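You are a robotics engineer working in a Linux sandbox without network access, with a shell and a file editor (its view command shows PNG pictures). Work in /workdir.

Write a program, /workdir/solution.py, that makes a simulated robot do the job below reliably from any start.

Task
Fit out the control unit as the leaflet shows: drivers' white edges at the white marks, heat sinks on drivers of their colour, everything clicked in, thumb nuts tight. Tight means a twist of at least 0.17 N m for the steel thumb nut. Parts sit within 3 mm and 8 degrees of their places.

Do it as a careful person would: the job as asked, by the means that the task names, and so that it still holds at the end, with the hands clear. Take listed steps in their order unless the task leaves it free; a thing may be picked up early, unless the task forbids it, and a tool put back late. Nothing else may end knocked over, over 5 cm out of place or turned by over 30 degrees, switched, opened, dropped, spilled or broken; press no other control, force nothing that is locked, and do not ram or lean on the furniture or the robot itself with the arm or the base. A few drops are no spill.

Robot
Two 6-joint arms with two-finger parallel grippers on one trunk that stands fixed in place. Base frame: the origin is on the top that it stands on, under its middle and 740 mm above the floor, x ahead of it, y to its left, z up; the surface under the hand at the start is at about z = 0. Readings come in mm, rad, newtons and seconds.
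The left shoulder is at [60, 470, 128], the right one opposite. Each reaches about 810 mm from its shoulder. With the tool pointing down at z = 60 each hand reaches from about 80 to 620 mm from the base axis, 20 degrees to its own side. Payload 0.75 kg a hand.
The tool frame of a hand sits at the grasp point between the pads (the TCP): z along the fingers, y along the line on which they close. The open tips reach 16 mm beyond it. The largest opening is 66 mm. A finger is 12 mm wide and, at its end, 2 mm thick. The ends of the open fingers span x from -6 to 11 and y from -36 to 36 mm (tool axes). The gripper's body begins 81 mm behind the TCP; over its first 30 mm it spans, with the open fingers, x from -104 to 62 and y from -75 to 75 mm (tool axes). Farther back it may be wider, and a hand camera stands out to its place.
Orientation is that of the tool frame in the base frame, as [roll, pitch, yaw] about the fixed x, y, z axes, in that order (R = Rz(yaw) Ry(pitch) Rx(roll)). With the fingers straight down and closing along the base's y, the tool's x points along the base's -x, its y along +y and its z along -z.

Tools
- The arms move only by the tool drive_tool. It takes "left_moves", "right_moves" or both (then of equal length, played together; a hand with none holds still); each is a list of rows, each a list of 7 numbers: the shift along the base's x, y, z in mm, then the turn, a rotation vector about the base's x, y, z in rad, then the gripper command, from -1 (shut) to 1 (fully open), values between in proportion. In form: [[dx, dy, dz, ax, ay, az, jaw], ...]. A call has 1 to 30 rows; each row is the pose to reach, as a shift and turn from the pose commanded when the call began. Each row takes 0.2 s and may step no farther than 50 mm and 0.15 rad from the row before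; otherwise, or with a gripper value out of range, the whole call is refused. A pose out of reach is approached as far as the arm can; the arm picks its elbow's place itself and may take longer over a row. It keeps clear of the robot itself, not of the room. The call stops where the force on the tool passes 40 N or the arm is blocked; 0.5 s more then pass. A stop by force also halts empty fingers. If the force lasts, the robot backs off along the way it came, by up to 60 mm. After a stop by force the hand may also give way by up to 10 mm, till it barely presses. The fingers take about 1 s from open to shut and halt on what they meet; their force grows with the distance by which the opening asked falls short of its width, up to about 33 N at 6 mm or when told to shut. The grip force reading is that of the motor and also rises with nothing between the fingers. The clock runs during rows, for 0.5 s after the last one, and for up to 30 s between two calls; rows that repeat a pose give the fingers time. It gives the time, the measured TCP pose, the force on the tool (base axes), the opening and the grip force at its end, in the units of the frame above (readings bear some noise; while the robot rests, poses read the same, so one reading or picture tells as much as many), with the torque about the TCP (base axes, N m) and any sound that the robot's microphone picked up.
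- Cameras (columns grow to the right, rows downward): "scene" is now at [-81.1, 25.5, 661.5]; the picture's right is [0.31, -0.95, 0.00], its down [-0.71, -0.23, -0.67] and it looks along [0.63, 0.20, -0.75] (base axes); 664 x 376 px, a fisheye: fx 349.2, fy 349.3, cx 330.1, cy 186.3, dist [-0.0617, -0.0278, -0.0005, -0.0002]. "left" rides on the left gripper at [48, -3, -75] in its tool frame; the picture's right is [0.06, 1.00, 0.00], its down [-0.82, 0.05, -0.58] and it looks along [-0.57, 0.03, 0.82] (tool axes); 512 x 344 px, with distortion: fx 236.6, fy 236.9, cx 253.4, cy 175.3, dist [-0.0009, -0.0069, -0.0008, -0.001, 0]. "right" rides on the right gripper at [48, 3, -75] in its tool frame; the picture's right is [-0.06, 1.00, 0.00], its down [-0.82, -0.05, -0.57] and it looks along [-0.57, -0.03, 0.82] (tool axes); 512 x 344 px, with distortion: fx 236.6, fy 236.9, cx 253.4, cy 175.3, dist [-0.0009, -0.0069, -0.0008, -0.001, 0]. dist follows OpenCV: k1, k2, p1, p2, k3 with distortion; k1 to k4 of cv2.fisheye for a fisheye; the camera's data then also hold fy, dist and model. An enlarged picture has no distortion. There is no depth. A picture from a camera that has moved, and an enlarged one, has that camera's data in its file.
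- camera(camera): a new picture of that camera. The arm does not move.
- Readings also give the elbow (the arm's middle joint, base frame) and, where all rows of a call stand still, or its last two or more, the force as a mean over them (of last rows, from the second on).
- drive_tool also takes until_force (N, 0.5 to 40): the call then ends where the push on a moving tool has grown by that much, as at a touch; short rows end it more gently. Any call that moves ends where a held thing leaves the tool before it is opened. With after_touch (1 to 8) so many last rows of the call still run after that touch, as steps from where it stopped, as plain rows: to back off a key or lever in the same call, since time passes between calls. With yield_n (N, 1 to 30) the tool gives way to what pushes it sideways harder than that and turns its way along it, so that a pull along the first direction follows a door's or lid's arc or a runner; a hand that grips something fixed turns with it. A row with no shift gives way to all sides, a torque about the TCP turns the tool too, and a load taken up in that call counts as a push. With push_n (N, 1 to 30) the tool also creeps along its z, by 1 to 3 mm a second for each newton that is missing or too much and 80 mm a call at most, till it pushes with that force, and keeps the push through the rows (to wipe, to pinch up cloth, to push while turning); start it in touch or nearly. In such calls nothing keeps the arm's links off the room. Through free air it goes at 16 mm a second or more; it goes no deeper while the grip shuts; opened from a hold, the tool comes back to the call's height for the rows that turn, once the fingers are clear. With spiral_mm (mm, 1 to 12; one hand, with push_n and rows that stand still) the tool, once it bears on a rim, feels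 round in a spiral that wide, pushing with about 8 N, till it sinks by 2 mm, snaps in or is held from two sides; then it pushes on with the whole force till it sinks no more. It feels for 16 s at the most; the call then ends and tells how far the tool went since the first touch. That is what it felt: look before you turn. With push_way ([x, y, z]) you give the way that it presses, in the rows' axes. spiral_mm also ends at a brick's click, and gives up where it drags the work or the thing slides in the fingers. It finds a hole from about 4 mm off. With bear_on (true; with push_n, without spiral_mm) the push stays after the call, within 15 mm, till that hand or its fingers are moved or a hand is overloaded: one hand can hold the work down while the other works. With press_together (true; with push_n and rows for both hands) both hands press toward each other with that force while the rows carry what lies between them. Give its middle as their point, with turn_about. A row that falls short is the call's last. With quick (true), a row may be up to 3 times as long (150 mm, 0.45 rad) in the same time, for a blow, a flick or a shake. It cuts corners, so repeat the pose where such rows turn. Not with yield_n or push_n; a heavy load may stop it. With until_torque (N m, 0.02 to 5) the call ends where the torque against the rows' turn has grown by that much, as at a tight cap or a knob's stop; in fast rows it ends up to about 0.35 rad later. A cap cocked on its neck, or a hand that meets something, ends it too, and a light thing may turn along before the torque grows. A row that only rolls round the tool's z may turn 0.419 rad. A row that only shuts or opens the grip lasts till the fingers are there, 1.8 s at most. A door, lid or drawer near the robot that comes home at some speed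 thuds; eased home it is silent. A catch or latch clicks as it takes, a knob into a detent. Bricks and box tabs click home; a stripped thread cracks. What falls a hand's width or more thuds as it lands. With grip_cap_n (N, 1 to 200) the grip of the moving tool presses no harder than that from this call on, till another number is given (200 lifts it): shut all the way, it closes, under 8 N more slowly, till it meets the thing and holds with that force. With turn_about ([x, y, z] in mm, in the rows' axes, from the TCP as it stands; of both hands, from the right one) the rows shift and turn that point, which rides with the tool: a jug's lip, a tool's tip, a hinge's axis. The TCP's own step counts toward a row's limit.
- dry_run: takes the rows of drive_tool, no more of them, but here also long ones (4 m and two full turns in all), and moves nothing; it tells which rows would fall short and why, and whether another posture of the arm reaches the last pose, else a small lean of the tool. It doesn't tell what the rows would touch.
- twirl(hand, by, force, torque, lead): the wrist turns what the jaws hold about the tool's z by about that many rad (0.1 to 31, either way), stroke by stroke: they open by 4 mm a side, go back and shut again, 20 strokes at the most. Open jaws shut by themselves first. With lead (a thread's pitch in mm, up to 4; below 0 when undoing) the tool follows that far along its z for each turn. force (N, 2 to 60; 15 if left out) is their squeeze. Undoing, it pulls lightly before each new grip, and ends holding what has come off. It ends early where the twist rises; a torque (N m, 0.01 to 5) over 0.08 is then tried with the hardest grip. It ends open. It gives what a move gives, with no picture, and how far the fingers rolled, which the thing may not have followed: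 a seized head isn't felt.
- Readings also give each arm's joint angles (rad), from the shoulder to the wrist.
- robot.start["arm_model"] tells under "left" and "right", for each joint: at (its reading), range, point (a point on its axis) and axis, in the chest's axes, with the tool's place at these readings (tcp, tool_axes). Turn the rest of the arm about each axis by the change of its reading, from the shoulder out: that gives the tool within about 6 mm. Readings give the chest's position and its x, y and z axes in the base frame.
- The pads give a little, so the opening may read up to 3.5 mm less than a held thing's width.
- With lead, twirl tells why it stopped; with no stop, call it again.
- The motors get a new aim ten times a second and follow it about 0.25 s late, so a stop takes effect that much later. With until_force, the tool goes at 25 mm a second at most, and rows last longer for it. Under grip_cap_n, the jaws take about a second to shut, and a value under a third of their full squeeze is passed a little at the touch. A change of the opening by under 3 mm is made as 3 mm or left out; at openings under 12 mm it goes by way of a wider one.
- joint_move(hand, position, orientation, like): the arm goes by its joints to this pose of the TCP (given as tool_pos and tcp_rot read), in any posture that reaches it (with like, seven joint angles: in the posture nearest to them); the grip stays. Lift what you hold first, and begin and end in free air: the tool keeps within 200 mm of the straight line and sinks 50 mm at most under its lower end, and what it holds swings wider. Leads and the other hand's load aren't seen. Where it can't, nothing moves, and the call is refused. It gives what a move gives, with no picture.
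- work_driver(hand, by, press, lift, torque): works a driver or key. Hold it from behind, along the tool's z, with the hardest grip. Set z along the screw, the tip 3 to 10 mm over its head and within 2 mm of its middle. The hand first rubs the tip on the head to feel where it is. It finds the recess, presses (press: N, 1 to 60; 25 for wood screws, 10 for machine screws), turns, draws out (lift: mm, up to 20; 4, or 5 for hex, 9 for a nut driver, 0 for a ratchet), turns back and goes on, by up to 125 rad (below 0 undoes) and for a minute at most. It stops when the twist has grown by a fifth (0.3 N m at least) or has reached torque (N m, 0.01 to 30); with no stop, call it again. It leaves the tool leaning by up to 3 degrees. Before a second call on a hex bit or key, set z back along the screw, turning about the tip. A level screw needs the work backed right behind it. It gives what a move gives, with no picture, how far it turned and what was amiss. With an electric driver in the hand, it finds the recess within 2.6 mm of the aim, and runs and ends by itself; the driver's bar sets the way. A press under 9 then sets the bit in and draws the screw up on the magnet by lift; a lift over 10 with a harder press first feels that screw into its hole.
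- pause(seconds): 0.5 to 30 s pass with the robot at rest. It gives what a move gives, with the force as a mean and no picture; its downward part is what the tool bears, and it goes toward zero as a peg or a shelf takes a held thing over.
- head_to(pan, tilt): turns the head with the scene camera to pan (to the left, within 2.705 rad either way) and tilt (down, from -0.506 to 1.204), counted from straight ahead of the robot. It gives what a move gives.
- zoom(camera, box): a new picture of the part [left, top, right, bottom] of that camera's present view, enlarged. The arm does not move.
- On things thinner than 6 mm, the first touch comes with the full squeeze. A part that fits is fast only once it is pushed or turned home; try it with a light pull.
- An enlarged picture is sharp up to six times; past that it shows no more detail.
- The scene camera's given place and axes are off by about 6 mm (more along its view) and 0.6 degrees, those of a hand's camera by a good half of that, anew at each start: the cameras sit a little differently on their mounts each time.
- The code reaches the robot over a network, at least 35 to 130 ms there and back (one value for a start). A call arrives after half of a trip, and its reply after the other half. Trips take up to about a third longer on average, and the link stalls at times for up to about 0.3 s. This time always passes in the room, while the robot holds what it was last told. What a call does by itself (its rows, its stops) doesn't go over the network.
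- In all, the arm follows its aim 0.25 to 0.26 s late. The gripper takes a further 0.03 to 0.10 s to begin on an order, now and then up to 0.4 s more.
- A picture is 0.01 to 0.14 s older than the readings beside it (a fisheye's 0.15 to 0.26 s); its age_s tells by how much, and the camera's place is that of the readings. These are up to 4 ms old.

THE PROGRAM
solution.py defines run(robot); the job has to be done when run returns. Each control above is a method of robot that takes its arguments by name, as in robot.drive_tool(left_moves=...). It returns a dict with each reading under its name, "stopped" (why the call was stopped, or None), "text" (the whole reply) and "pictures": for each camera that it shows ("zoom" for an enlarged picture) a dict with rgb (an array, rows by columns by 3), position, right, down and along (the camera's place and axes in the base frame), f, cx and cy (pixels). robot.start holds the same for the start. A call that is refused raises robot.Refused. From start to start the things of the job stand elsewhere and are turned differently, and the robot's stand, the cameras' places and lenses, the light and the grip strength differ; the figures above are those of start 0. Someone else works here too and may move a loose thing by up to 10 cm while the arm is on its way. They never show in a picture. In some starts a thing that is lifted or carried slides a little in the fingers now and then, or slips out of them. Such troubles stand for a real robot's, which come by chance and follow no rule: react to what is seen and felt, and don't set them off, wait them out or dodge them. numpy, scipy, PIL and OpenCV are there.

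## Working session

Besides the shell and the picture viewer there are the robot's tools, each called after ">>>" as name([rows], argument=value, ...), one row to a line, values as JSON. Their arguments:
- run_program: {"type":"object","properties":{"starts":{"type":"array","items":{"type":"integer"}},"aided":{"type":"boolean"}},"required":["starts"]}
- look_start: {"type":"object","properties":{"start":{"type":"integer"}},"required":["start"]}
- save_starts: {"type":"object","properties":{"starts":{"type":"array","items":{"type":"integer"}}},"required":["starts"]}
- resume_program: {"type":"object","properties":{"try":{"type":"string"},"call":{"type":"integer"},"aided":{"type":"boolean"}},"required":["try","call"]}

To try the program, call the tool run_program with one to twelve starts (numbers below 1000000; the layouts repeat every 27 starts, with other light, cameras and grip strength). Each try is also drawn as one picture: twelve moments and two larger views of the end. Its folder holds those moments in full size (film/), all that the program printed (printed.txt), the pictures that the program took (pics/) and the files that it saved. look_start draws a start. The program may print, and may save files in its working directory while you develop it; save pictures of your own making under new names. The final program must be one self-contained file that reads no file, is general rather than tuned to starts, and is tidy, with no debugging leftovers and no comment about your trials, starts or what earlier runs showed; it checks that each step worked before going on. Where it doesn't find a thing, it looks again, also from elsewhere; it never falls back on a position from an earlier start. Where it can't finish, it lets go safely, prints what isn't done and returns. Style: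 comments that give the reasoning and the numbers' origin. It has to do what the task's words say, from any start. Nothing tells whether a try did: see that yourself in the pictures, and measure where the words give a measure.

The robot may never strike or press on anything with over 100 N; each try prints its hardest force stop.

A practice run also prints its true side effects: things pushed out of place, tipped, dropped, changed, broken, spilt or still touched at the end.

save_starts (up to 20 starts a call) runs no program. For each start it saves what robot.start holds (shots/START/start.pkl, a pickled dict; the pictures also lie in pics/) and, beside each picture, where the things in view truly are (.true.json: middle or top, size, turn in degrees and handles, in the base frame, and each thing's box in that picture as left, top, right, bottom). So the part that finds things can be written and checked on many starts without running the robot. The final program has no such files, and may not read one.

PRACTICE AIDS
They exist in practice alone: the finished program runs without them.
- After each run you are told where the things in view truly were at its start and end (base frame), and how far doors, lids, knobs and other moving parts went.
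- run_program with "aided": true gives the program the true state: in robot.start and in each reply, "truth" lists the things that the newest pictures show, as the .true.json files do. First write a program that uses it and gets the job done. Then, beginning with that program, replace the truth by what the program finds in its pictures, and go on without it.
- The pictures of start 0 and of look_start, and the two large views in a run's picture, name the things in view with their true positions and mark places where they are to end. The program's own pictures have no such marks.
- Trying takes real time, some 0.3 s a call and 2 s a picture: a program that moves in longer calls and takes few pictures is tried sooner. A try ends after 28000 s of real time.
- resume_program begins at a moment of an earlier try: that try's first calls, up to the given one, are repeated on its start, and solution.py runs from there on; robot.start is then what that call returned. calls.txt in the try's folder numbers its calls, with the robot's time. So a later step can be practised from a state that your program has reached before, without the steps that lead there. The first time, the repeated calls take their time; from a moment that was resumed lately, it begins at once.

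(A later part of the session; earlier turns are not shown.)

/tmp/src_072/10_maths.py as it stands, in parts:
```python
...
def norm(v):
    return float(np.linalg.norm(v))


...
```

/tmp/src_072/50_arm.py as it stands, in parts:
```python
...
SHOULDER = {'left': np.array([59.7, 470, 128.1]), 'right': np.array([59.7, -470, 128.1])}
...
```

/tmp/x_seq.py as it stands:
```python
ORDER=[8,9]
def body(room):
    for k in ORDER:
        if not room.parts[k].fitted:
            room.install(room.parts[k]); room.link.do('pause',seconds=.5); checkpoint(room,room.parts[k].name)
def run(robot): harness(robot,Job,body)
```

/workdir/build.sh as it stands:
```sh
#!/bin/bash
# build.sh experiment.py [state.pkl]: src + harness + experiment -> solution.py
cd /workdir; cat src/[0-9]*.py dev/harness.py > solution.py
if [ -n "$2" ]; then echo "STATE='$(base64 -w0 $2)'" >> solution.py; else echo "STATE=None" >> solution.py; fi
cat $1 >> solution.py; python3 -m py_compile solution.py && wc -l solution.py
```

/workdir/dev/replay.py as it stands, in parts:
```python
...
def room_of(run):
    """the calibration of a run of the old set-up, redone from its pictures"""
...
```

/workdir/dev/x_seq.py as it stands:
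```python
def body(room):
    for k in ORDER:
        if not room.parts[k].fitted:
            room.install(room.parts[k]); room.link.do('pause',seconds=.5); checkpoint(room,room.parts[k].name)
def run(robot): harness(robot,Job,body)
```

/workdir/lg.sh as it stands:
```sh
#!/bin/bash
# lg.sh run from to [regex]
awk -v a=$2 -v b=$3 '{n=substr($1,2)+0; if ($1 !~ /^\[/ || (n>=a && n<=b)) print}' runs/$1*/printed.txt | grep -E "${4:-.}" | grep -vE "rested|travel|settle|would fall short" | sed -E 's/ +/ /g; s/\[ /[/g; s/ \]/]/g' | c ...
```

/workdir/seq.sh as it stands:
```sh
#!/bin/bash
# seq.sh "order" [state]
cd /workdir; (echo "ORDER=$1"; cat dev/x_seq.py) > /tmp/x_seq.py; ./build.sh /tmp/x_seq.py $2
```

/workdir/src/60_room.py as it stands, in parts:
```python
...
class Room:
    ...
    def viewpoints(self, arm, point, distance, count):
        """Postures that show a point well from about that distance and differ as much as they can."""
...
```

```bash
cd /workdir; ls runs | tail -3; W=170 ./lg.sh 074_start21 1171 1290 | grep -v "rested\|trim\|settle\|travel" | head -90
```

```text
072_start26
073_start150
074_start21
[1187] survey black fan 0.84 0.42 [440.99 -51.6 8.24]
[1187] survey steel nut 0.78 0.48 [304.03 -8.37 6.81]
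[1187] PLAN steel nut 3 left 1 0.0 4.59 left 0.0 0.01
[1192] see steel nut 2 0.73 0.5 [304.2 -9.5 6.23] moved [0.17 -1.13 -0.59] tilt 0.02
[1192] PLAN steel nut 3 right 0 21.92 22.81 left 0.0 0.01
[1199] see steel nut 2 0.65 0.59 [305.43 -8.79 2.58] moved [0.21 -0.33 -3.96] tilt 0.01
[1202] see steel nut 1 0.48 0.44 [305.42 -10.03 7.16] moved [0.04 -1.59 0.62] tilt 0.01
[1202] see steel nut 2 0.59 0.52 [305.24 -8.77 2.46] moved [-0.15 -0.33 -4.08] tilt 0.08
[1206] at part [-0.96 -0.47 -0.62 -0.06 -0.88 -0.35] [-1.9, -3.2, 2.9]
[1207] shut 22.8 33.7 [-0.88 -0.49 -0.45 -0.12 -0.79 -0.44]
[1216] giver 0.14 567 [0.12 0.06 3.41 0.42 0.02 0.05]
[1216] given 0.61 277 [-1.01 1.91 0.06 -1.73 1.53 -0.04]
[1219] giver 0.08 502 [0.51 0.26 -0.11 0.24 -0.12 -0.01]
[1219] given 0.57 317 [0.7 1.81 1.4 0.01 -0.21 -0.24]
[1223] at part [-0.08 -1.43 0.38 -1.41 -2.16 -0.08] [-3.6, 4.2, 1.8]
[1224] shut 22.9 33.1 [-0.7 -2.05 1.13 -1.22 -2.07 0.16]
[1228] held nut 0.6 291 [0.02 -0.03 0.6 0. 0. 0.]
[1228] ASIDE steel nut [170. 0. 0.04]
[1234] held nut 0.57 251 [-0. 0.06 0.38 -0. 0. 0.]
[1238] PLAN steel nut 3 left 0 0.0 0.02 left 0.0 0.01
[1242] see steel nut 2 0.78 0.57 [169.99 1.24 9.47] moved [0.41 1.45 2.93] tilt 0.01
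[1245] see steel nut 1 0.63 0.58 [169.97 1.15 9.25] moved [-0.02 -0.09 -0.23] tilt 0.04
[1251] at part [-0.52 -0.03 -0.53 -0.02 -0.26 -0.18] [0.6, -2.1, 3.5]
[1252] shut 22.8 33.3 [0.19 0.14 0.27 -0.02 -0.26 -0.18]
[1257] held nut 0.68 244 [0.01 0.01 0.11 -0. 0. -0.]
[1259] miss [1.69 0.73 0. -4.28 -0.3 0.01] 31.05
[1261] unit 0.59 500 [0. 0.26 -0.5 -0.02 0. -0.11] z -0.5
[1261] held nut 0.66 239 [0. -0.01 0.12 0. 0. 0.]
[1261] miss [0.38 0.21 0. 0.31 0.22 0.32] 8.23
[1264] height [4.19 0.18 9.43 0.51 -0.99 0.41] [-3.2, 5.7, 5.7]
[1265] height [4.1 0.18 9.41 0.4 -1. 0.35] [-3.9, 7.9, 4.9]
[1269] height [0.34 0.28 6.65 0.1 0.14 0.17] [-3.0, 3.3, 1.0]
[1269] height [0.34 0.28 6.65 0.1 0.14 0.17] [-3.0, 3.3, 1.0]
[1270] unit 0.62 579 [0.54 0.02 0.11 -0.03 0.01 0.2] z -0.39
[1270] on stud 0.31
[1273] stroke 9.21 [0.15 -0.4] 2.21 22.9
[1280] stroke 9.19 [-0.47 -0.5] 2.2 22.8
[1287] stroke 8.27 [-0.02 -0.4] 2.21 22.7
The steel nut is tight: the wrist reads 0.23 N m.
 
REPORT [True, np.True_, False] []
```

```bash
cd /workdir && cat > dev/t47.py <<'E'
exec(open('dev/replay.py').read())
def log(*a): pass
room,P=room_of('072_start21')
for d in (205,280):
    print(d)
    for x in (600,540,450,370,200,100,30):
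        print(x,[max(len(room.viewpoints(a,np.array([x,y,8.]),d,3)) for a in room.arms if norm(np.array([x,y])-SHOULDER[a.side][:2])<800) for y in (595,425,255,85,0,-85,-255,-425,-595)],flush=True)
E
timeout 200 python3 dev/t47.py; ./seq.sh "[8]"
```

```text
205
600 [3, 3, 3, 1, 0, 0, 3, 3, 3]
540 [3, 3, 3, 3, 3, 3, 3, 3, 3]
450 [3, 3, 3, 3, 3, 3, 3, 3, 3]
370 [3, 3, 3, 3, 3, 3, 3, 3, 3]
200 [3, 3, 3, 3, 3, 3, 3, 3, 3]
100 [3, 0, 3, 3, 3, 3, 3, 3, 3]
30 [3, 0, 3, 3, 3, 3, 3, 0, 3]
280
600 [3, 3, 3, 3, 0, 0, 3, 3, 3]
540 [3, 3, 3, 3, 3, 3, 3, 3, 3]
450 [3, 3, 3, 3, 3, 3, 3, 3, 3]
370 [3, 3, 3, 3, 3, 3, 3, 3, 3]
200 [3, 3, 3, 3, 3, 3, 3, 3, 3]
100 [3, 3, 3, 3, 3, 3, 3, 3, 3]
30 [3, 3, 3, 3, 3, 3, 3, 3, 3]
2692 solution.py
```

>>> run_program(starts=[150], aided=false)

```text
start 150: the program ran to its end; ended at 255 s after 139 calls; force stops 0; side effects: none; picture: runs/075_start150/film.png
truly, at the start (base frame, mm): control unit middle [326.0, 161.0, 47.0], turned -118.0 degrees; fan bridge middle [449.0, 435.0, 7.0], turned -14.0 degrees; red motor driver middle [89.0, 270.0, 7.0], turned 44.0 degrees; green motor driver middle [169.0, 552.0, 7.0], turned 39.0 degrees; blue motor driver middle [-6.0, 236.0, 7.0], turned 89.0 degrees; purple motor driver middle [243.0, 451.0, 9.0], turned 128.0 degrees; red heat sink middle [339.0, 313.0, 7.0], turned -118.0 degrees; green heat sink middle [283.0, 318.0, 7.0], turned 22.0 degrees; blue heat sink middle [313.0, 485.0, 7.0], turned -111.0 degrees; purple heat sink middle [284.0, 372.0, 7.0], turned 55.0 degrees; red blade fuse middle [330.0, -191.0, 3.0], turned -81.0 degrees; blue blade fuse middle [278.0, -59.0, 3.0], turned -8.0 degrees; yellow blade fuse middle [336.0, -55.0, 3.0],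 turned -165.0 degrees; relay middle [149.0, 170.0, 7.0], turned 133.0 degrees; green terminal block middle [226.0, -305.0, 6.0], turned -81.0 degrees; orange terminal block middle [407.0, -135.0, 6.0], turned -129.0 degrees
truly, at the end (base frame, mm): control unit middle [325.0, 162.0, 47.0], turned -118.0 degrees; fan bridge middle [449.0, 435.0, 7.0], turned -14.0 degrees; red motor driver middle [89.0, 270.0, 7.0], turned 44.0 degrees; green motor driver middle [169.0, 552.0, 7.0], turned 39.0 degrees; blue motor driver middle [-6.0, 236.0, 7.0], turned 89.0 degrees; purple motor driver middle [243.0, 451.0, 9.0], turned 128.0 degrees; red heat sink middle [339.0, 313.0, 7.0], turned -118.0 degrees; green heat sink middle [283.0, 318.0, 7.0], turned 22.0 degrees; blue heat sink middle [313.0, 485.0, 7.0], turned -111.0 degrees; purple heat sink middle [284.0, 372.0, 7.0], turned 55.0 degrees; red blade fuse middle [331.0, 238.0, 55.0], turned 61.0 degrees; relay middle [149.0, 170.0, 7.0], turned 133.0 degrees; green terminal block middle [226.0, -305.0, 6.0], turned -81.0 degrees; orange terminal block middle [407.0, -135.0, 6.0], turned -129.0 degrees; steel thumb nut middle [330.0, -116.0, 7.0], turned -10.0 degrees; steel thumb nut middle [430.0, -219.0, 7.0], turned 1.0 degrees
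 1.17 -2.26  0.49 -0.19 -8.42 -1.69] 2 [0. 0. 0. 0. 0. 0.]
[114]   held red fuse 0.65 170 [-0.5  -0.01  1.41  0.29 -0.81  0.23] opening 4.0
[114]    before 0.47
[114]   travel right 1 18 30
[115]   travel left 1 26 27.92
[117]   miss [ 1.17 -1.14  0.   -4.65  0.66 -0.34] 27.7
[118]       rested [-0.23 -2.    1.11  1.62  1.08  5.  ] 2 [0. 0. 0. 0. 0. 0.]
[118]     settle [ 0.24 -0.51 -0.41] [-0.08  0.05  0.34]
[118]     trim [1.19 2.67 5.43]
[119]   unit 0.84 376 [-0.13  0.34 -0.05  0.04 -0.01  0.06] z -0.05
[119]   held red fuse 0.68 172 [-0.38 -0.27  1.55 -0.54 -2.31  0.47] opening 4.0
[119]    before 0.63
[119]   miss [ 0.46 -0.09 -0.   -1.53 -0.91  0.52] 6.9
[119]   miss [ 0.46 -0.09 -0.   -1.53 -0.91  0.52] 6.9
[120]       rested [-0.79  1.72 -1.69  1.67  2.03 -4.64] 3 [-0.05 -0.4   0.22  0.32  0.22  1.  ]
[120]     settle [-0.06  0.03  0.17] [-0.13 -0.04 -0.18]
[120]     trim [ 0.16 -0.4  -3.17]
[121]   unit 0.83 402 [ 0.02 -0.17  0.01  0.07  0.08 -0.2 ] z -0.04
[121]   held red fuse 0.59 164 [-0.22  0.09  1.2   0.23 -1.87  0.01] opening 4.0
[121]    before 0.62
[121]   miss [ 0.   -0.08  0.    0.01 -0.18  0.02] 7.09
[122]   height [-0.02 -0.5   5.96 -0.03 -0.16 -0.15] [-5.4, 2.3, 4.5]
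[123]   height [-0.03 -0.53  5.86 -0.14 -0.13 -0.15] [-2.3, 2.9, 6.7]
[124]   height [-0.04 -0.69  5.45 -0.19 -0.32 -0.27] [-5.8, 4.8, 7.2]
[124]   height [-0.04 -0.69  5.45 -0.19 -0.32 -0.27] [-5.8, 4.8, 7.2]
[125]   height [-0.35 -1.01  4.84 -0.32 -0.38 -0.38] [-1.4, -0.8, 9.3]
[126]   height [-0.42 -0.96  4.64 -0.44 -0.4  -0.64] [-0.2, 0.7, 11.5]
[127]   height [-0.22 -1.2   4.34 -0.54 -0.32 -0.78] [0.7, 0.5, 15.0]
[128]   height [ 0.12 -0.94  3.63 -0.58 -0.46 -0.93] [-0.9, -0.9, 13.9]
[129]   height [-0.77 -0.77  2.83 -0.84 -0.29 -1.27] [-0.2, 0.6, 13.2]
[130]   height [-0.83 -1.19  2.43 -1.06 -0.25 -1.27] [1.5, 0.2, 16.6]
[131]     press 8 [-2.7, 1.2, 11.0] [329.82 234.17  55.71]
[132]     press 13 [0.4, -0.4, 17.8] [329.82 234.27  55.71]
[133]     press 18 [3.0, -3.2, 20.7] [329.61 233.97  55.51]
[134] HEARD snap
[134]     press 22 [3.3, -1.8, 19.6] [329.7  234.17  53.  ]
[134]   height [-0.66 -1.26 -0.28 -1.14 -0.33 -1.22] [3.3, -1.8, 19.6]
[134]   sounds ['snap']
[137]       rested [ 0.16  0.04 -2.21  1.45 -2.92 -3.64] 4 [-0.24  0.19 -0.3   0.66  0.69 -0.57]
[138]   unit 0.83 330 [-0.35 -0.2  -0.24 -0.02 -0.1   0.11] z -0.28
[138]   seated red fuse 0.57 316 [ 0.44 -0.46  0.29  0.03 -0.9  -1.77]
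[139] CHECKPOINT red fuse
[139] END real 197.94 cpu 23.51 sim 254.7
```

```bash
cd /workdir && python3 dev/final.py solution.py && python3 -c "import solution" && wc -l solution.py && grep -n "log(\|pickle\|open(\|truth" solution.py | head; awk 'length>150' solution.py | wc -l; cp solution.py /tmp/final_076.py; rm -rf /tmp/src_076; cp -r src /tmp/src_076; diff /tmp/final_072.py solution.py | grep -c '^[<>]'; grep -n "def screw_on" -A14 solution.py
```

```text
2598 lines, longest 147
2598 solution.py
457:        cast_on_mat = np.log(self.rgb[::6, ::6].reshape(-1, 3) + 1) - np.log(PAINT_RGB[0])
510:        colour = np.log(shaded(paint, normal) + 10)
628:    expected = np.log(np.minimum(255, TONES * gain) + 12).reshape(-1, 3)
630:    hue = expected - np.log(gain)
638:    for some in np.array_split(np.log(colours.reshape(-1, 3).astype(np.float32) + 12), colours.size // 12000 + 1):
658:    return np.dstack([np.log(PAINT_RGB[paint]), normal, 0.5 * (body >= 0)])
688:            for seen, expected in zip(ridges(np.log(colours + 10), 0.08), ridges(drawing(paint, normal, body), 0.05)):
1792:    grey = np.log(view.sample(view.project(carry(T, points))).mean(2).reshape(24, 3, -1).mean(1) + 10)
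0
121
2360:    def screw_on(self, option, seat):
2361-        arm, part = option.arm, option.arm.held
2362-        self.feel_on(arm, seat)
2363-        if part.refusals < 4:
2364-            # It also sinks if it has shoved the light unit aside, and would then fall when the fingers open.
2365-            self.see_unit(arm, arm.look(carry(self.unit @ seat, UP * part.rim), 45))
2366-            if self.astray(arm, seat) > 4.5:
2367-                self.refused(arm)
2368-        arm.held, part.seated = None, True
2369-        self.tighten(arm, part)
2370-
2371-    def return_to(self, part):
2372-        """Goes on with a part that was left in its seat when a mishap came in between."""
2373-        options = self.fittings(part)
2374-        if not options:
```

>>> run_program(starts=[1000,1001,1002,1003,1004,1005,1006,1007,1008,1009], aided=false)

```text
start 1000: the program ran to its end; ended at 2735 s after 1802 calls; force stops 0; side effects: none; picture: runs/076_start1000/film.png
truly, at the start (base frame, mm): control unit middle [314.0, 46.0, 47.0], turned -174.0 degrees; fan bridge middle [384.0, 280.0, 7.0], turned -92.0 degrees; red motor driver middle [166.0, 261.0, 7.0], turned -22.0 degrees; green motor driver middle [180.0, 460.0, 7.0], turned 167.0 degrees; blue motor driver middle [147.0, 182.0, 7.0], turned -118.0 degrees; purple motor driver middle [97.0, 348.0, 7.0], turned 133.0 degrees; red heat sink middle [297.0, 353.0, 7.0], turned 80.0 degrees; green heat sink middle [240.0, 157.0, 7.0], turned -134.0 degrees; blue heat sink middle [221.0, 452.0, 7.0], turned 165.0 degrees; purple heat sink middle [308.0, 150.0, 7.0], turned -20.0 degrees; red blade fuse middle [366.0, -286.0, 3.0], turned 149.0 degrees; blue blade fuse middle [340.0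, -93.0, 3.0], turned -143.0 degrees; yellow blade fuse middle [186.0, -63.0, 3.0], turned -167.0 degrees; relay middle [217.0, -302.0, 15.0], turned -95.0 degrees; green terminal block middle [127.0, -354.0, 6.0], turned -167.0 degrees; orange terminal block middle [152.0, -196.0, 6.0], turned 56.0 degrees
truly, at the end (base frame, mm): control unit middle [314.0, 51.0, 47.0], turned -175.0 degrees; fan bridge middle [316.0, 29.0, 82.0], turned 5.0 degrees; red motor driver middle [370.0, 34.0, 52.0], turned -176.0 degrees; green motor driver middle [334.0, 31.0, 52.0], turned -175.0 degrees; blue motor driver middle [298.0, 28.0, 52.0], turned -175.0 degrees; purple motor driver middle [262.0, 25.0, 52.0], turned -175.0 degrees; green heat sink middle [334.0, 29.0, 65.0], turned 5.0 degrees; blue heat sink middle [298.0, 26.0, 65.0], turned -175.0 degrees; relay middle [307.0, 81.0, 61.0], turned -176.0 degrees; green terminal block middle [276.0, 78.0, 57.0], turned 5.0 degrees; orange terminal block middle [247.0, 75.0, 57.0], turned 5.0 degrees; steel thumb nut middle [411.0, 37.0, 91.0], turned -37.0 degrees; steel thumb nut middle [221.0, 21.0, 91.0], turned 175.0 degrees; square fan middle [316.0, 29.0, 93.0], turned -85.0 degrees; driver rack middle [219.0, 315.0, 6.0], turned -90.0 degrees; fuse rack middle [226.0, -220.0, 7.0], turned -94.0 degrees
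Amiss: the purple driver is not where it was.
Amiss: the white relay is not where it was.
The steel nut is tight: the wrist reads 0.35 N m.
The steel nut is tight: the wrist reads 0.25 N m.
The control unit is fitted out.

start 1001: the program ran to its end; ended at 2142 s after 1298 calls; force stops 0; side effects: none; picture: runs/076_start1001/film.png
truly, at the start (base frame, mm): control unit middle [371.0, 148.0, 47.0], turned -14.0 degrees; fan bridge middle [567.0, 499.0, 7.0], turned 53.0 degrees; red motor driver middle [64.0, 341.0, 7.0], turned 102.0 degrees; green motor driver middle [182.0, 536.0, 7.0], turned 114.0 degrees; blue motor driver middle [131.0, 299.0, 7.0], turned -99.0 degrees; purple motor driver middle [277.0, 460.0, 9.0], turned 99.0 degrees; red heat sink middle [455.0, 365.0, 7.0], turned 64.0 degrees; blue heat sink middle [333.0, 448.0, 7.0], turned 173.0 degrees; purple heat sink middle [410.0, 406.0, 7.0], turned 2.0 degrees; red blade fuse middle [143.0, 70.0, 3.0], turned 94.0 degrees; blue blade fuse middle [361.0, -16.0, 3.0], turned -150.0 degrees; yellow blade fuse middle [410.0, -125.0, 3.0], turned 92.0 degrees; relay middle [171.0, -15.0, 7.0], turned -102.0 degrees; green terminal block middle [338.0, -137.0, 6.0], turned 61.0 degrees; orange terminal block middle [422.0, -36.0, 6.0], turned 44.0 degrees; steel thumb nut middle [384.0, -171.0, 7.0], turned 163.0 degrees
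truly, at the end (base frame, mm): control unit middle [373.0, 152.0, 47.0], turned -16.0 degrees; fan bridge middle [379.0, 173.0, 82.0], turned -16.0 degrees; green motor driver middle [361.0, 178.0, 52.0], turned -15.0 degrees; blue motor driver middle [396.0, 168.0, 52.0], turned -16.0 degrees; red heat sink middle [327.0, 189.0, 65.0], turned -16.0 degrees; green heat sink middle [362.0, 180.0, 65.0], turned -16.0 degrees; blue heat sink middle [396.0, 170.0, 65.0], turned 164.0 degrees; purple heat sink middle [431.0, 160.0, 65.0], turned -16.0 degrees; blue blade fuse middle [319.0, 136.0, 55.0], turned 164.0 degrees; yellow blade fuse middle [341.0, 130.0, 55.0], turned 164.0 degrees; relay middle [368.0, 122.0, 60.0], turned 164.0 degrees; green terminal block middle [399.0, 113.0, 57.0], turned 164.0 degrees; orange terminal block middle [427.0, 106.0, 57.0], turned 164.0 degrees; steel thumb nut middle [287.0, 199.0, 91.0], turned -74.0 degrees; steel thumb nut middle [470.0, 148.0, 91.0], turned 111.0 degrees; square fan middle [379.0, 173.0, 93.0], turned 74.0 degrees
Amiss: the red driver is not where it was.
The steel nut is tight: the wrist reads 0.35 N m.
Amiss: the unit is not where it was.
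The steel nut is tight: the wrist reads 0.25 N m.
The control unit is fitted out.

start 1002: the program ran to its end; ended at 2327 s after 1512 calls; force stops 6, the hardest at 40 N; side effects: none; picture: runs/076_start1002/film.png
truly, at the start (base frame, mm): control unit middle [419.0, 78.0, 47.0], turned 86.0 degrees; fan bridge middle [196.0, 92.0, 7.0], turned -61.0 degrees; red motor driver middle [197.0, 335.0, 8.0], turned 112.0 degrees; green motor driver middle [313.0, 525.0, 7.0], turned -36.0 degrees; blue motor driver middle [263.0, 308.0, 9.0], turned 164.0 degrees; purple motor driver middle [213.0, 394.0, 12.0], turned -74.0 degrees; red heat sink middle [410.0, 286.0, 7.0], turned 162.0 degrees; green heat sink middle [295.0, 205.0, 7.0], turned -88.0 degrees; blue heat sink middle [452.0, 341.0, 7.0], turned -117.0 degrees; purple heat sink middle [314.0, 269.0, 7.0], turned -92.0 degrees; red blade fuse middle [191.0, -113.0, 3.0], turned 172.0 degrees; blue blade fuse middle [189.0, -247.0, 3.0], turned 137.0 degrees; yellow blade fuse middle [399.0, -137.0, 3.0], turned 37.0 degrees; relay middle [345.0, -141.0, 7.0], turned 171.0 degrees; green terminal block middle [115.0, -80.0, 6.0], turned -128.0 degrees; orange terminal block middle [241.0, -154.0, 6.0], turned -179.0 degrees
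truly, at the end (base frame, mm): control unit middle [384.0, 114.0, 47.0], turned 80.0 degrees; fan bridge middle [362.0, 118.0, 82.0], turned -100.0 degrees; green motor driver middle [359.0, 100.0, 52.0], turned 80.0 degrees; blue motor driver middle [365.0, 135.0, 52.0], turned 80.0 degrees; purple motor driver middle [371.0, 170.0, 52.0], turned 81.0 degrees; red heat sink middle [351.0, 64.0, 65.0], turned 80.0 degrees; green heat sink middle [357.0, 100.0, 65.0], turned -101.0 degrees; blue heat sink middle [364.0, 135.0, 65.0], turned 80.0 degrees; purple heat sink middle [370.0, 171.0, 65.0], turned -100.0 degrees; yellow blade fuse middle [408.0, 85.0, 56.0], turned -100.0 degrees; relay middle [414.0, 112.0, 61.0], turned -101.0 degrees; green terminal block middle [419.0, 144.0, 57.0], turned 80.0 degrees; orange terminal block middle [424.0, 172.0, 57.0], turned -100.0 degrees; steel thumb nut middle [346.0, 24.0, 91.0], turned 160.0 degrees; steel thumb nut middle [378.0, 211.0, 91.0], turned 145.0 degrees; square fan middle [362.0, 118.0, 93.0], turned 170.0 degrees
Amiss: the red fuse has not clicked in.
Amiss: stopped in row 6 (left hand): the arm was blocked; the commanded pose is now the measured one.
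Amiss: stopped in row 1 (left hand): the force on the tool passed its limit at 40 N (the readings are from after the stop); the commanded pose is now the measured one.
Amiss: stopped in row 8 (left hand): the force on the tool passed its limit at 40 N (the readings are from after the stop); the commanded pose is now the measured one.
Amiss: stopped in row 8 (left hand): the force on the tool passed its limit at 40 N (the readings are from after the stop); the commanded pose is now the measured one.
Amiss: stopped in row 10 (left hand): the force on the tool passed its limit at 40 N (the readings are from after the stop); the commanded pose is now the measured one.
Amiss: stopped in row 4 (left hand): the force on the tool passed its limit at 40 N (the readings are from after the stop); the commanded pose is now the measured one.
Amiss: stopped in row 4 (left hand): the force on the tool passed its limit at 40 N (the readings are from after the stop); the commanded pose is now the measured one.
Amiss: the unit is not where it was.
Amiss: the green block is not where it was.
The steel nut is tight: the wrist reads 0.31 N m.
Amiss: stopped in row 1 (left hand): the held thing left the tool; the commanded pose is now the measured one.
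The steel nut is tight: the wrist reads 0.23 N m.
The control unit is fitted out.

start 1003: the program ran to its end; ended at 2088 s after 1244 calls; force stops 0; side effects: none; picture: runs/076_start1003/film.png
truly, at the start (base frame, mm): control unit middle [359.0, 49.0, 47.0], turned -89.0 degrees; fan bridge middle [442.0, 309.0, 7.0], turned 73.0 degrees; red motor driver middle [239.0, 243.0, 11.0], turned 54.0 degrees; green motor driver middle [71.0, 272.0, 7.0], turned 160.0 degrees; blue motor driver middle [224.0, 102.0, 7.0], turned -70.0 degrees; purple motor driver middle [166.0, 344.0, 7.0], turned 41.0 degrees; red heat sink middle [348.0, 349.0, 7.0], turned 18.0 degrees; green heat sink middle [459.0, 82.0, 7.0], turned -143.0 degrees; blue heat sink middle [286.0, 411.0, 7.0], turned -99.0 degrees; purple heat sink middle [321.0, 271.0, 7.0], turned 148.0 degrees; red blade fuse middle [150.0, -112.0, 4.0], turned -3.0 degrees; blue blade fuse middle [308.0, -359.0, 3.0], turned 66.0 degrees; yellow blade fuse middle [384.0, -271.0, 3.0], turned -109.0 degrees; relay middle [208.0, -304.0, 7.0], turned -161.0 degrees; green terminal block middle [269.0, -215.0, 6.0], turned 166.0 degrees; orange terminal block middle [415.0, -106.0, 6.0], turned -107.0 degrees
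truly, at the end (base frame, mm): control unit middle [354.0, 47.0, 47.0], turned -91.0 degrees; fan bridge middle [377.0, 47.0, 82.0], turned 89.0 degrees; green motor driver middle [377.0, 64.0, 52.0], turned -91.0 degrees; red heat sink middle [379.0, 100.0, 65.0], turned -91.0 degrees; green heat sink middle [378.0, 64.0, 65.0], turned 89.0 degrees; blue heat sink middle [377.0, 28.0, 65.0], turned -91.0 degrees; purple heat sink middle [376.0, -8.0, 65.0], turned -92.0 degrees; red blade fuse middle [326.0, 118.0, 55.0], turned 88.0 degrees; blue blade fuse middle [325.0, 95.0, 55.0], turned 88.0 degrees; yellow blade fuse middle [325.0, 72.0, 56.0], turned 88.0 degrees; relay middle [325.0, 44.0, 61.0], turned -91.0 degrees; green terminal block middle [323.0, 12.0, 57.0], turned 88.0 degrees; orange terminal block middle [322.0, -17.0, 57.0], turned 89.0 degrees; steel thumb nut middle [379.0, 141.0, 91.0], turned -84.0 degrees; steel thumb nut middle [374.0, -49.0, 91.0], turned 72.0 degrees; square fan middle [377.0, 47.0, 93.0], turned 179.0 degrees
The steel nut is tight: the wrist reads 0.25 N m.
Amiss: the steel nut has not gone in.
Amiss: the steel nut has slid in the fingers.
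The steel nut is tight: the wrist reads 0.24 N m.
The control unit is fitted out.

start 1004: the program ran to its end; ended at 2321 s after 1472 calls; force stops 1, the hardest at 42 N; side effects: none; picture: runs/076_start1004/film.png
truly, at the start (base frame, mm): control unit middle [336.0, 94.0, 47.0], turned -91.0 degrees; fan bridge middle [459.0, 385.0, 7.0], turned -95.0 degrees; red motor driver middle [226.0, 267.0, 7.0], turned -163.0 degrees; green motor driver middle [200.0, 322.0, 7.0], turned 93.0 degrees; blue motor driver middle [192.0, 127.0, 7.0], turned -135.0 degrees; purple motor driver middle [146.0, 365.0, 7.0], turned 47.0 degrees; red heat sink middle [395.0, 276.0, 7.0], turned -70.0 degrees; green heat sink middle [354.0, 232.0, 7.0], turned 40.0 degrees; blue heat sink middle [234.0, 498.0, 7.0], turned -60.0 degrees; purple heat sink middle [217.0, 208.0, 7.0], turned -116.0 degrees; red blade fuse middle [428.0, -140.0, 3.0], turned 62.0 degrees; blue blade fuse middle [481.0, -21.0, 3.0], turned 119.0 degrees; yellow blade fuse middle [359.0, -188.0, 3.0], turned -68.0 degrees; relay middle [194.0, 35.0, 7.0], turned -75.0 degrees; green terminal block middle [339.0, -83.0, 6.0], turned 55.0 degrees; orange terminal block middle [147.0, -13.0, 6.0], turned 94.0 degrees
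truly, at the end (base frame, mm): control unit middle [355.0, 112.0, 47.0], turned -98.0 degrees; fan bridge middle [378.0, 109.0, 82.0], turned -98.0 degrees; red motor driver middle [384.0, 162.0, 52.0], turned -98.0 degrees; green motor driver middle [379.0, 127.0, 52.0], turned -98.0 degrees; blue motor driver middle [374.0, 91.0, 52.0], turned -98.0 degrees; purple motor driver middle [369.0, 55.0, 52.0], turned -97.0 degrees; red heat sink middle [386.0, 162.0, 65.0], turned 82.0 degrees; green heat sink middle [381.0, 126.0, 65.0], turned 83.0 degrees; blue heat sink middle [376.0, 91.0, 65.0], turned -98.0 degrees; red blade fuse middle [335.0, 185.0, 56.0], turned 82.0 degrees; blue blade fuse middle [331.0, 163.0, 55.0], turned 82.0 degrees; relay middle [325.0, 112.0, 60.0], turned -98.0 degrees; green terminal block middle [320.0, 80.0, 57.0], turned 82.0 degrees; orange terminal block middle [316.0, 52.0, 57.0], turned 82.0 degrees; steel thumb nut middle [363.0, 15.0, 91.0], turned -97.0 degrees; steel thumb nut middle [390.0, 203.0, 91.0], turned 104.0 degrees
Amiss: stopped in row 9 (left hand): the force on the tool passed its limit at 42 N (the readings are from after the stop); the commanded pose is now the measured one.
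Amiss: the unit is not where it was.
Amiss: stopped in row 1 (left hand): the held thing left the tool; the commanded pose is now the measured one.
The steel nut is tight: the wrist reads 0.26 N m.
Amiss: the steel nut has slipped out of the right hand.
Amiss: the steel nut has slid in the fingers.
The steel nut is tight: the wrist reads 0.24 N m.
The control unit is fitted out.

start 1005: the program ran to its end; ended at 2105 s after 1439 calls; force stops 0; side effects: none; picture: runs/076_start1005/film.png
truly, at the start (base frame, mm): control unit middle [284.0, 132.0, 47.0], turned 47.0 degrees; fan bridge middle [489.0, 511.0, 7.0], turned 26.0 degrees; red motor driver middle [202.0, 360.0, 12.0], turned -84.0 degrees; green motor driver middle [195.0, 569.0, 7.0], turned -124.0 degrees; blue motor driver middle [200.0, 285.0, 8.0], turned 64.0 degrees; purple motor driver middle [197.0, 407.0, 12.0], turned -84.0 degrees; red heat sink middle [278.0, 459.0, 7.0], turned 171.0 degrees; green heat sink middle [291.0, 284.0, 7.0], turned 176.0 degrees; blue heat sink middle [339.0, 516.0, 7.0], turned -103.0 degrees; purple heat sink middle [360.0, 286.0, 7.0], turned -179.0 degrees; red blade fuse middle [426.0, -37.0, 3.0], turned 167.0 degrees; blue blade fuse middle [403.0, -185.0, 3.0], turned -4.0 degrees; yellow blade fuse middle [441.0, 121.0, 3.0], turned -68.0 degrees; relay middle [422.0, -97.0, 7.0], turned 121.0 degrees; green terminal block middle [80.0, -222.0, 6.0], turned 28.0 degrees; orange terminal block middle [334.0, -163.0, 6.0], turned 7.0 degrees
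truly, at the end (base frame, mm): control unit middle [284.0, 132.0, 47.0], turned 48.0 degrees; fan bridge middle [267.0, 146.0, 82.0], turned -133.0 degrees; red motor driver middle [231.0, 107.0, 52.0], turned 48.0 degrees; green motor driver middle [255.0, 133.0, 52.0], turned 47.0 degrees; blue motor driver middle [280.0, 160.0, 52.0], turned 48.0 degrees; purple motor driver middle [304.0, 187.0, 52.0], turned 48.0 degrees; red heat sink middle [230.0, 108.0, 65.0], turned 47.0 degrees; green heat sink middle [254.0, 134.0, 65.0], turned -133.0 degrees; blue heat sink middle [279.0, 161.0, 65.0], turned 48.0 degrees; purple heat sink middle [303.0, 188.0, 65.0], turned 48.0 degrees; red blade fuse middle [259.0, 60.0, 55.0], turned 48.0 degrees; blue blade fuse middle [274.0, 77.0, 55.0], turned 48.0 degrees; yellow blade fuse middle [290.0, 94.0, 55.0], turned -133.0 degrees; relay middle [309.0, 115.0, 61.0], turned -132.0 degrees; green terminal block middle [330.0, 138.0, 57.0], turned 48.0 degrees; orange terminal block middle [350.0, 160.0, 57.0], turned -132.0 degrees
Amiss: the green driver has slipped out of the left hand.
Amiss: the steel nut is not where it was.
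The steel nut is tight: the wrist reads 0.29 N m.
The steel nut is tight: the wrist reads 0.34 N m.
The control unit is fitted out.

start 1006: the program ran to its end; ended at 2402 s after 1825 calls; force stops 0; side effects: none; picture: runs/076_start1006/film.png
truly, at the start (base frame, mm): control unit middle [357.0, 108.0, 47.0], turned -95.0 degrees; fan bridge middle [518.0, 441.0, 7.0], turned 41.0 degrees; red motor driver middle [283.0, 318.0, 12.0], turned -94.0 degrees; green motor driver middle [381.0, 435.0, 7.0], turned -114.0 degrees; blue motor driver middle [256.0, 250.0, 8.0], turned -115.0 degrees; purple motor driver middle [217.0, 335.0, 7.0], turned 174.0 degrees; red heat sink middle [425.0, 289.0, 7.0], turned -77.0 degrees; green heat sink middle [383.0, 266.0, 7.0], turned -112.0 degrees; blue heat sink middle [303.0, 495.0, 7.0], turned -73.0 degrees; purple heat sink middle [395.0, 342.0, 7.0], turned 120.0 degrees; red blade fuse middle [449.0, -42.0, 3.0], turned -86.0 degrees; blue blade fuse middle [461.0, 15.0, 3.0], turned 157.0 degrees; yellow blade fuse middle [174.0, 52.0, 3.0], turned 89.0 degrees; relay middle [362.0, -38.0, 7.0], turned -105.0 degrees; green terminal block middle [160.0, -340.0, 6.0], turned -48.0 degrees; orange terminal block middle [130.0, -121.0, 6.0], turned 175.0 degrees
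truly, at the end (base frame, mm): control unit middle [373.0, 117.0, 47.0], turned -104.0 degrees; fan bridge middle [394.0, 112.0, 82.0], turned -104.0 degrees; red motor driver middle [407.0, 164.0, 52.0], turned -104.0 degrees; green motor driver middle [398.0, 129.0, 52.0], turned -104.0 degrees; blue motor driver middle [390.0, 94.0, 52.0], turned -104.0 degrees; red heat sink middle [408.0, 164.0, 65.0], turned 76.0 degrees; green heat sink middle [400.0, 129.0, 65.0], turned -104.0 degrees; blue heat sink middle [391.0, 94.0, 65.0], turned -104.0 degrees; purple heat sink middle [382.0, 59.0, 65.0], turned 76.0 degrees; red blade fuse middle [361.0, 192.0, 55.0], turned 76.0 degrees; blue blade fuse middle [355.0, 170.0, 55.0], turned -104.0 degrees; yellow blade fuse middle [350.0, 147.0, 56.0], turned 76.0 degrees; relay middle [342.0, 121.0, 61.0], turned 76.0 degrees; green terminal block middle [335.0, 89.0, 57.0], turned -104.0 degrees; orange terminal block middle [328.0, 61.0, 57.0], turned 76.0 degrees; steel thumb nut middle [417.0, 204.0, 91.0], turned -25.0 degrees
Amiss: the red fuse is not where it was.
Amiss: the unit is not where it was.
The steel nut is tight: the wrist reads 0.29 N m.
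The steel nut is tight: the wrist reads 0.29 N m.
The control unit is fitted out.

start 1007: the program ran to its end; ended at 2241 s after 1429 calls; force stops 0; side effects: none; picture: runs/076_start1007/film.png
truly, at the start (base frame, mm): control unit middle [269.0, 150.0, 47.0], turned -90.0 degrees; fan bridge middle [432.0, 444.0, 7.0], turned -60.0 degrees; red motor driver middle [27.0, 269.0, 7.0], turned 147.0 degrees; blue motor driver middle [241.0, 362.0, 10.0], turned -28.0 degrees; purple motor driver middle [194.0, 433.0, 9.0], turned 101.0 degrees; red heat sink middle [333.0, 461.0, 7.0], turned 90.0 degrees; green heat sink middle [316.0, 351.0, 7.0], turned -105.0 degrees; blue heat sink middle [310.0, 546.0, 7.0], turned 95.0 degrees; purple heat sink middle [265.0, 317.0, 7.0], turned -109.0 degrees; red blade fuse middle [164.0, 179.0, 3.0], turned -4.0 degrees; relay middle [58.0, -258.0, 7.0], turned 162.0 degrees; green terminal block middle [303.0, -175.0, 6.0], turned -180.0 degrees; orange terminal block middle [408.0, 126.0, 6.0], turned 132.0 degrees; steel thumb nut middle [330.0, -36.0, 7.0], turned 72.0 degrees; steel thumb nut middle [268.0, -278.0, 7.0], turned 172.0 degrees; square fan middle [417.0, 203.0, 8.0], turned -46.0 degrees
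truly, at the end (base frame, mm): control unit middle [269.0, 150.0, 47.0], turned -90.0 degrees; fan bridge middle [291.0, 150.0, 82.0], turned -90.0 degrees; blue motor driver middle [291.0, 132.0, 52.0], turned -90.0 degrees; purple motor driver middle [291.0, 96.0, 52.0], turned -89.0 degrees; red heat sink middle [292.0, 204.0, 65.0], turned 90.0 degrees; green heat sink middle [292.0, 168.0, 65.0], turned 90.0 degrees; blue heat sink middle [292.0, 132.0, 65.0], turned -91.0 degrees; purple heat sink middle [292.0, 96.0, 65.0], turned -91.0 degrees; yellow blade fuse middle [239.0, 174.0, 56.0], turned 89.0 degrees; relay middle [239.0, 146.0, 60.0], turned 90.0 degrees; green terminal block middle [239.0, 114.0, 57.0], turned 90.0 degrees; orange terminal block middle [239.0, 85.0, 57.0], turned 90.0 degrees; steel thumb nut middle [291.0, 55.0, 91.0], turned 111.0 degrees; steel thumb nut middle [291.0, 245.0, 91.0], turned 130.0 degrees; square fan middle [291.0, 150.0, 93.0], turned -90.0 degrees; driver rack middle [219.0, 415.0, 6.0], turned -90.0 degrees
The steel nut is tight: the wrist reads 0.36 N m.
The steel nut is tight: the wrist reads 0.36 N m.
The control unit is fitted out.

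start 1008: the program ran to its end; ended at 1909 s after 1139 calls; force stops 0; side effects: none; picture: runs/076_start1008/film.png
truly, at the start (base frame, mm): control unit middle [311.0, 29.0, 47.0], turned -98.0 degrees; fan bridge middle [442.0, 291.0, 7.0], turned 82.0 degrees; red motor driver middle [216.0, 221.0, 7.0], turned 86.0 degrees; green motor driver middle [190.0, 398.0, 7.0], turned -17.0 degrees; blue motor driver middle [305.0, 180.0, 7.0], turned -61.0 degrees; purple motor driver middle [297.0, 291.0, 8.0], turned -36.0 degrees; red heat sink middle [350.0, 328.0, 7.0], turned -110.0 degrees; green heat sink middle [443.0, 99.0, 7.0], turned -98.0 degrees; blue heat sink middle [343.0, 474.0, 7.0], turned 67.0 degrees; purple heat sink middle [367.0, 178.0, 7.0], turned -107.0 degrees; yellow blade fuse middle [143.0, 17.0, 3.0], turned 27.0 degrees; relay middle [488.0, -66.0, 7.0], turned 22.0 degrees; green terminal block middle [158.0, -77.0, 6.0], turned 132.0 degrees; orange terminal block middle [415.0, -139.0, 6.0], turned 34.0 degrees; steel thumb nut middle [326.0, -160.0, 7.0], turned -115.0 degrees; steel thumb nut middle [431.0, -211.0, 7.0], turned -151.0 degrees
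truly, at the end (base frame, mm): control unit middle [312.0, 30.0, 47.0], turned -99.0 degrees; fan bridge middle [334.0, 26.0, 82.0], turned 81.0 degrees; green motor driver middle [337.0, 45.0, 52.0], turned -98.0 degrees; blue motor driver middle [331.0, 9.0, 52.0], turned -99.0 degrees; purple motor driver middle [326.0, -26.0, 52.0], turned -99.0 degrees; red heat sink middle [344.0, 80.0, 65.0], turned -99.0 degrees; green heat sink middle [338.0, 45.0, 65.0], turned -99.0 degrees; blue heat sink middle [333.0, 9.0, 65.0], turned -99.0 degrees; purple heat sink middle [327.0, -27.0, 65.0], turned -100.0 degrees; red blade fuse middle [294.0, 104.0, 55.0], turned -100.0 degrees; yellow blade fuse middle [286.0, 59.0, 55.0], turned 82.0 degrees; relay middle [282.0, 31.0, 60.0], turned 81.0 degrees; green terminal block middle [277.0, -1.0, 57.0], turned 81.0 degrees; orange terminal block middle [273.0, -29.0, 57.0], turned -99.0 degrees; steel thumb nut middle [349.0, 121.0, 91.0], turned -42.0 degrees; steel thumb nut middle [319.0, -67.0, 91.0], turned -64.0 degrees
The steel nut is tight: the wrist reads 0.25 N m.
The steel nut is tight: the wrist reads 0.25 N m.
The control unit is fitted out.

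start 1009: the program ran to its end; ended at 2081 s after 1305 calls; force stops 0; side effects: none; picture: runs/076_start1009/film.png
truly, at the start (base frame, mm): control unit middle [312.0, 113.0, 47.0], turned -90.0 degrees; fan bridge middle [437.0, 356.0, 7.0], turned 93.0 degrees; red motor driver middle [126.0, 279.0, 7.0], turned -51.0 degrees; green motor driver middle [273.0, 493.0, 10.0], turned 108.0 degrees; blue motor driver middle [218.0, 275.0, 7.0], turned 72.0 degrees; purple motor driver middle [232.0, 448.0, 8.0], turned 27.0 degrees; red heat sink middle [378.0, 371.0, 7.0], turned -151.0 degrees; blue heat sink middle [365.0, 498.0, 7.0], turned -106.0 degrees; purple heat sink middle [322.0, 404.0, 7.0], turned -152.0 degrees; red blade fuse middle [376.0, -153.0, 3.0], turned 24.0 degrees; blue blade fuse middle [452.0, -41.0, 3.0], turned 103.0 degrees; yellow blade fuse middle [240.0, -233.0, 6.0], turned 29.0 degrees; relay middle [166.0, 14.0, 7.0], turned -33.0 degrees; green terminal block middle [242.0, -36.0, 6.0], turned -122.0 degrees; orange terminal block middle [317.0, -35.0, 6.0], turned -83.0 degrees; steel thumb nut middle [322.0, -162.0, 7.0], turned 16.0 degrees
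truly, at the end (base frame, mm): control unit middle [303.0, 95.0, 47.0], turned -95.0 degrees; fan bridge middle [325.0, 92.0, 82.0], turned 84.0 degrees; green motor driver middle [327.0, 111.0, 52.0], turned -96.0 degrees; red heat sink middle [332.0, 147.0, 65.0], turned 84.0 degrees; blue heat sink middle [325.0, 75.0, 65.0], turned 85.0 degrees; purple heat sink middle [322.0, 39.0, 65.0], turned 85.0 degrees; blue blade fuse middle [278.0, 144.0, 56.0], turned 84.0 degrees; yellow blade fuse middle [276.0, 122.0, 55.0], turned -96.0 degrees; relay middle [273.0, 94.0, 60.0], turned 84.0 degrees; green terminal block middle [270.0, 62.0, 57.0], turned -96.0 degrees; orange terminal block middle [268.0, 33.0, 57.0], turned 85.0 degrees; steel thumb nut middle [334.0, 188.0, 91.0], turned 139.0 degrees; steel thumb nut middle [317.0, -2.0, 91.0], turned -88.0 degrees; square fan middle [325.0, 92.0, 93.0], turned -5.0 degrees; driver rack middle [260.0, 405.0, 6.0], turned -85.0 degrees; fuse rack middle [230.0, -198.0, 7.0], turned -78.0 degrees
The steel nut is tight: the wrist reads 0.25 N m.
Amiss: the unit is not where it was.
The steel nut is tight: the wrist reads 0.31 N m.
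The control unit is fitted out.
```

```bash
cd /workdir; cmp solution.py /tmp/final_076.py && echo same; ls runs/076_start1002/film; python3 -c "
import cv2,glob
for f in sorted(glob.glob('runs/076_start1002/film/*'))[-3:]: print(f,cv2.imread(f).shape)
print(cv2.imread('runs/076_start1002/film.png').shape)"; cat dev/pm.py; grep -v "drive_tool$\|zoom$" runs/076_start1002/calls.txt | cut -c1-160 | head -40
```

```text
same
00_0s.png
01_47s.png
02_130s.png
03_206s.png
04_405s.png
05_624s.png
06_856s.png
07_1019s.png
08_1397s.png
09_1691s.png
10_2191s.png
11_2327s.png
runs/076_start1002/film/09_1691s.png (400, 640, 3)
runs/076_start1002/film/10_2191s.png (400, 640, 3)
runs/076_start1002/film/11_2327s.png (400, 640, 3)
(1000, 1280, 3)
# pm.py RUN FROM TO [n size]: montage of the hand cameras' pictures between two calls, labelled with the call
import sys,glob,json,cv2,numpy as np
run=sys.argv[1]; a,b=int(sys.argv[2]),int(sys.argv[3]); n=int(sys.argv[4]) if len(sys.argv)>4 else 8; sz=int(sys.argv[5]) if len(sys.argv)>5 else 190
calls=[l.split() for l in open(f'runs/{run}/calls.txt')]; z=[int(c[0]) for c in calls if c[3]=='zoom']
fs=sorted(glob.glob(f'runs/{run}/pics/*_zoom.json'),key=lambda f:int(f.split('/')[-1].split('_')[0])); ims=[]
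for c,f in zip(z,fs):
    if a<=c<=b:
        d=json.load(open(f))
        if d['position'][2]>600 and abs(d['position'][1])<60: continue
        im=cv2.imread(f[:-4]+'png'); s=sz/max(im.shape[:2]); im=cv2.resize(im,None,fx=s,fy=s,interpolation=cv2.INTER_AREA if s<1 else cv2.INTER_CUBIC)
        im=np.clip(im*1.25,0,255).astype('u1'); t=f"{c} "+' '.join(str(round(x)) for x in d['position'])
        cv2.putText(im,t,(2,11),0,0.38,(0,0,0),3); cv2.putText(im,t,(2,11),0,0.38,(0,255,255),1); ims.append(cv2.copyMakeBorder(im,0,sz-im.shape[0],0,sz-im.shape[1],0))
while len(ims)%n: ims.append(ims[0]*0)
cv2.imwrite('m.png',np.vstack([np.hstack(ims[i:i+n]) for i in range(0,len(ims),n)])); print(len(ims))
17 24.2 s head_to
18 24.3 s camera
89 160.7 s dry_run
90 160.8 s dry_run
91 160.8 s dry_run
92 160.9 s dry_run
93 161.0 s dry_run
94 161.0 s dry_run
95 161.1 s dry_run
96 161.1 s dry_run
97 161.2 s dry_run
98 161.3 s dry_run
99 161.3 s dry_run
100 161.4 s dry_run
101 161.4 s dry_run
102 161.5 s dry_run
103 161.6 s dry_run
104 161.7 s dry_run
105 161.7 s dry_run
106 161.8 s dry_run
107 161.8 s dry_run
108 161.9 s dry_run
109 162.0 s dry_run
110 162.0 s dry_run
111 162.1 s dry_run
112 162.2 s dry_run
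113 162.2 s dry_run
114 162.3 s dry_run
115 162.3 s dry_run
116 162.4 s dry_run
117 162.5 s dry_run
118 162.5 s dry_run
119 162.6 s dry_run
120 162.7 s dry_run
121 162.7 s dry_run
122 162.8 s dry_run
123 162.8 s dry_run
124 162.9 s dry_run
125 163.0 s dry_run
126 163.0 s dry_run
```

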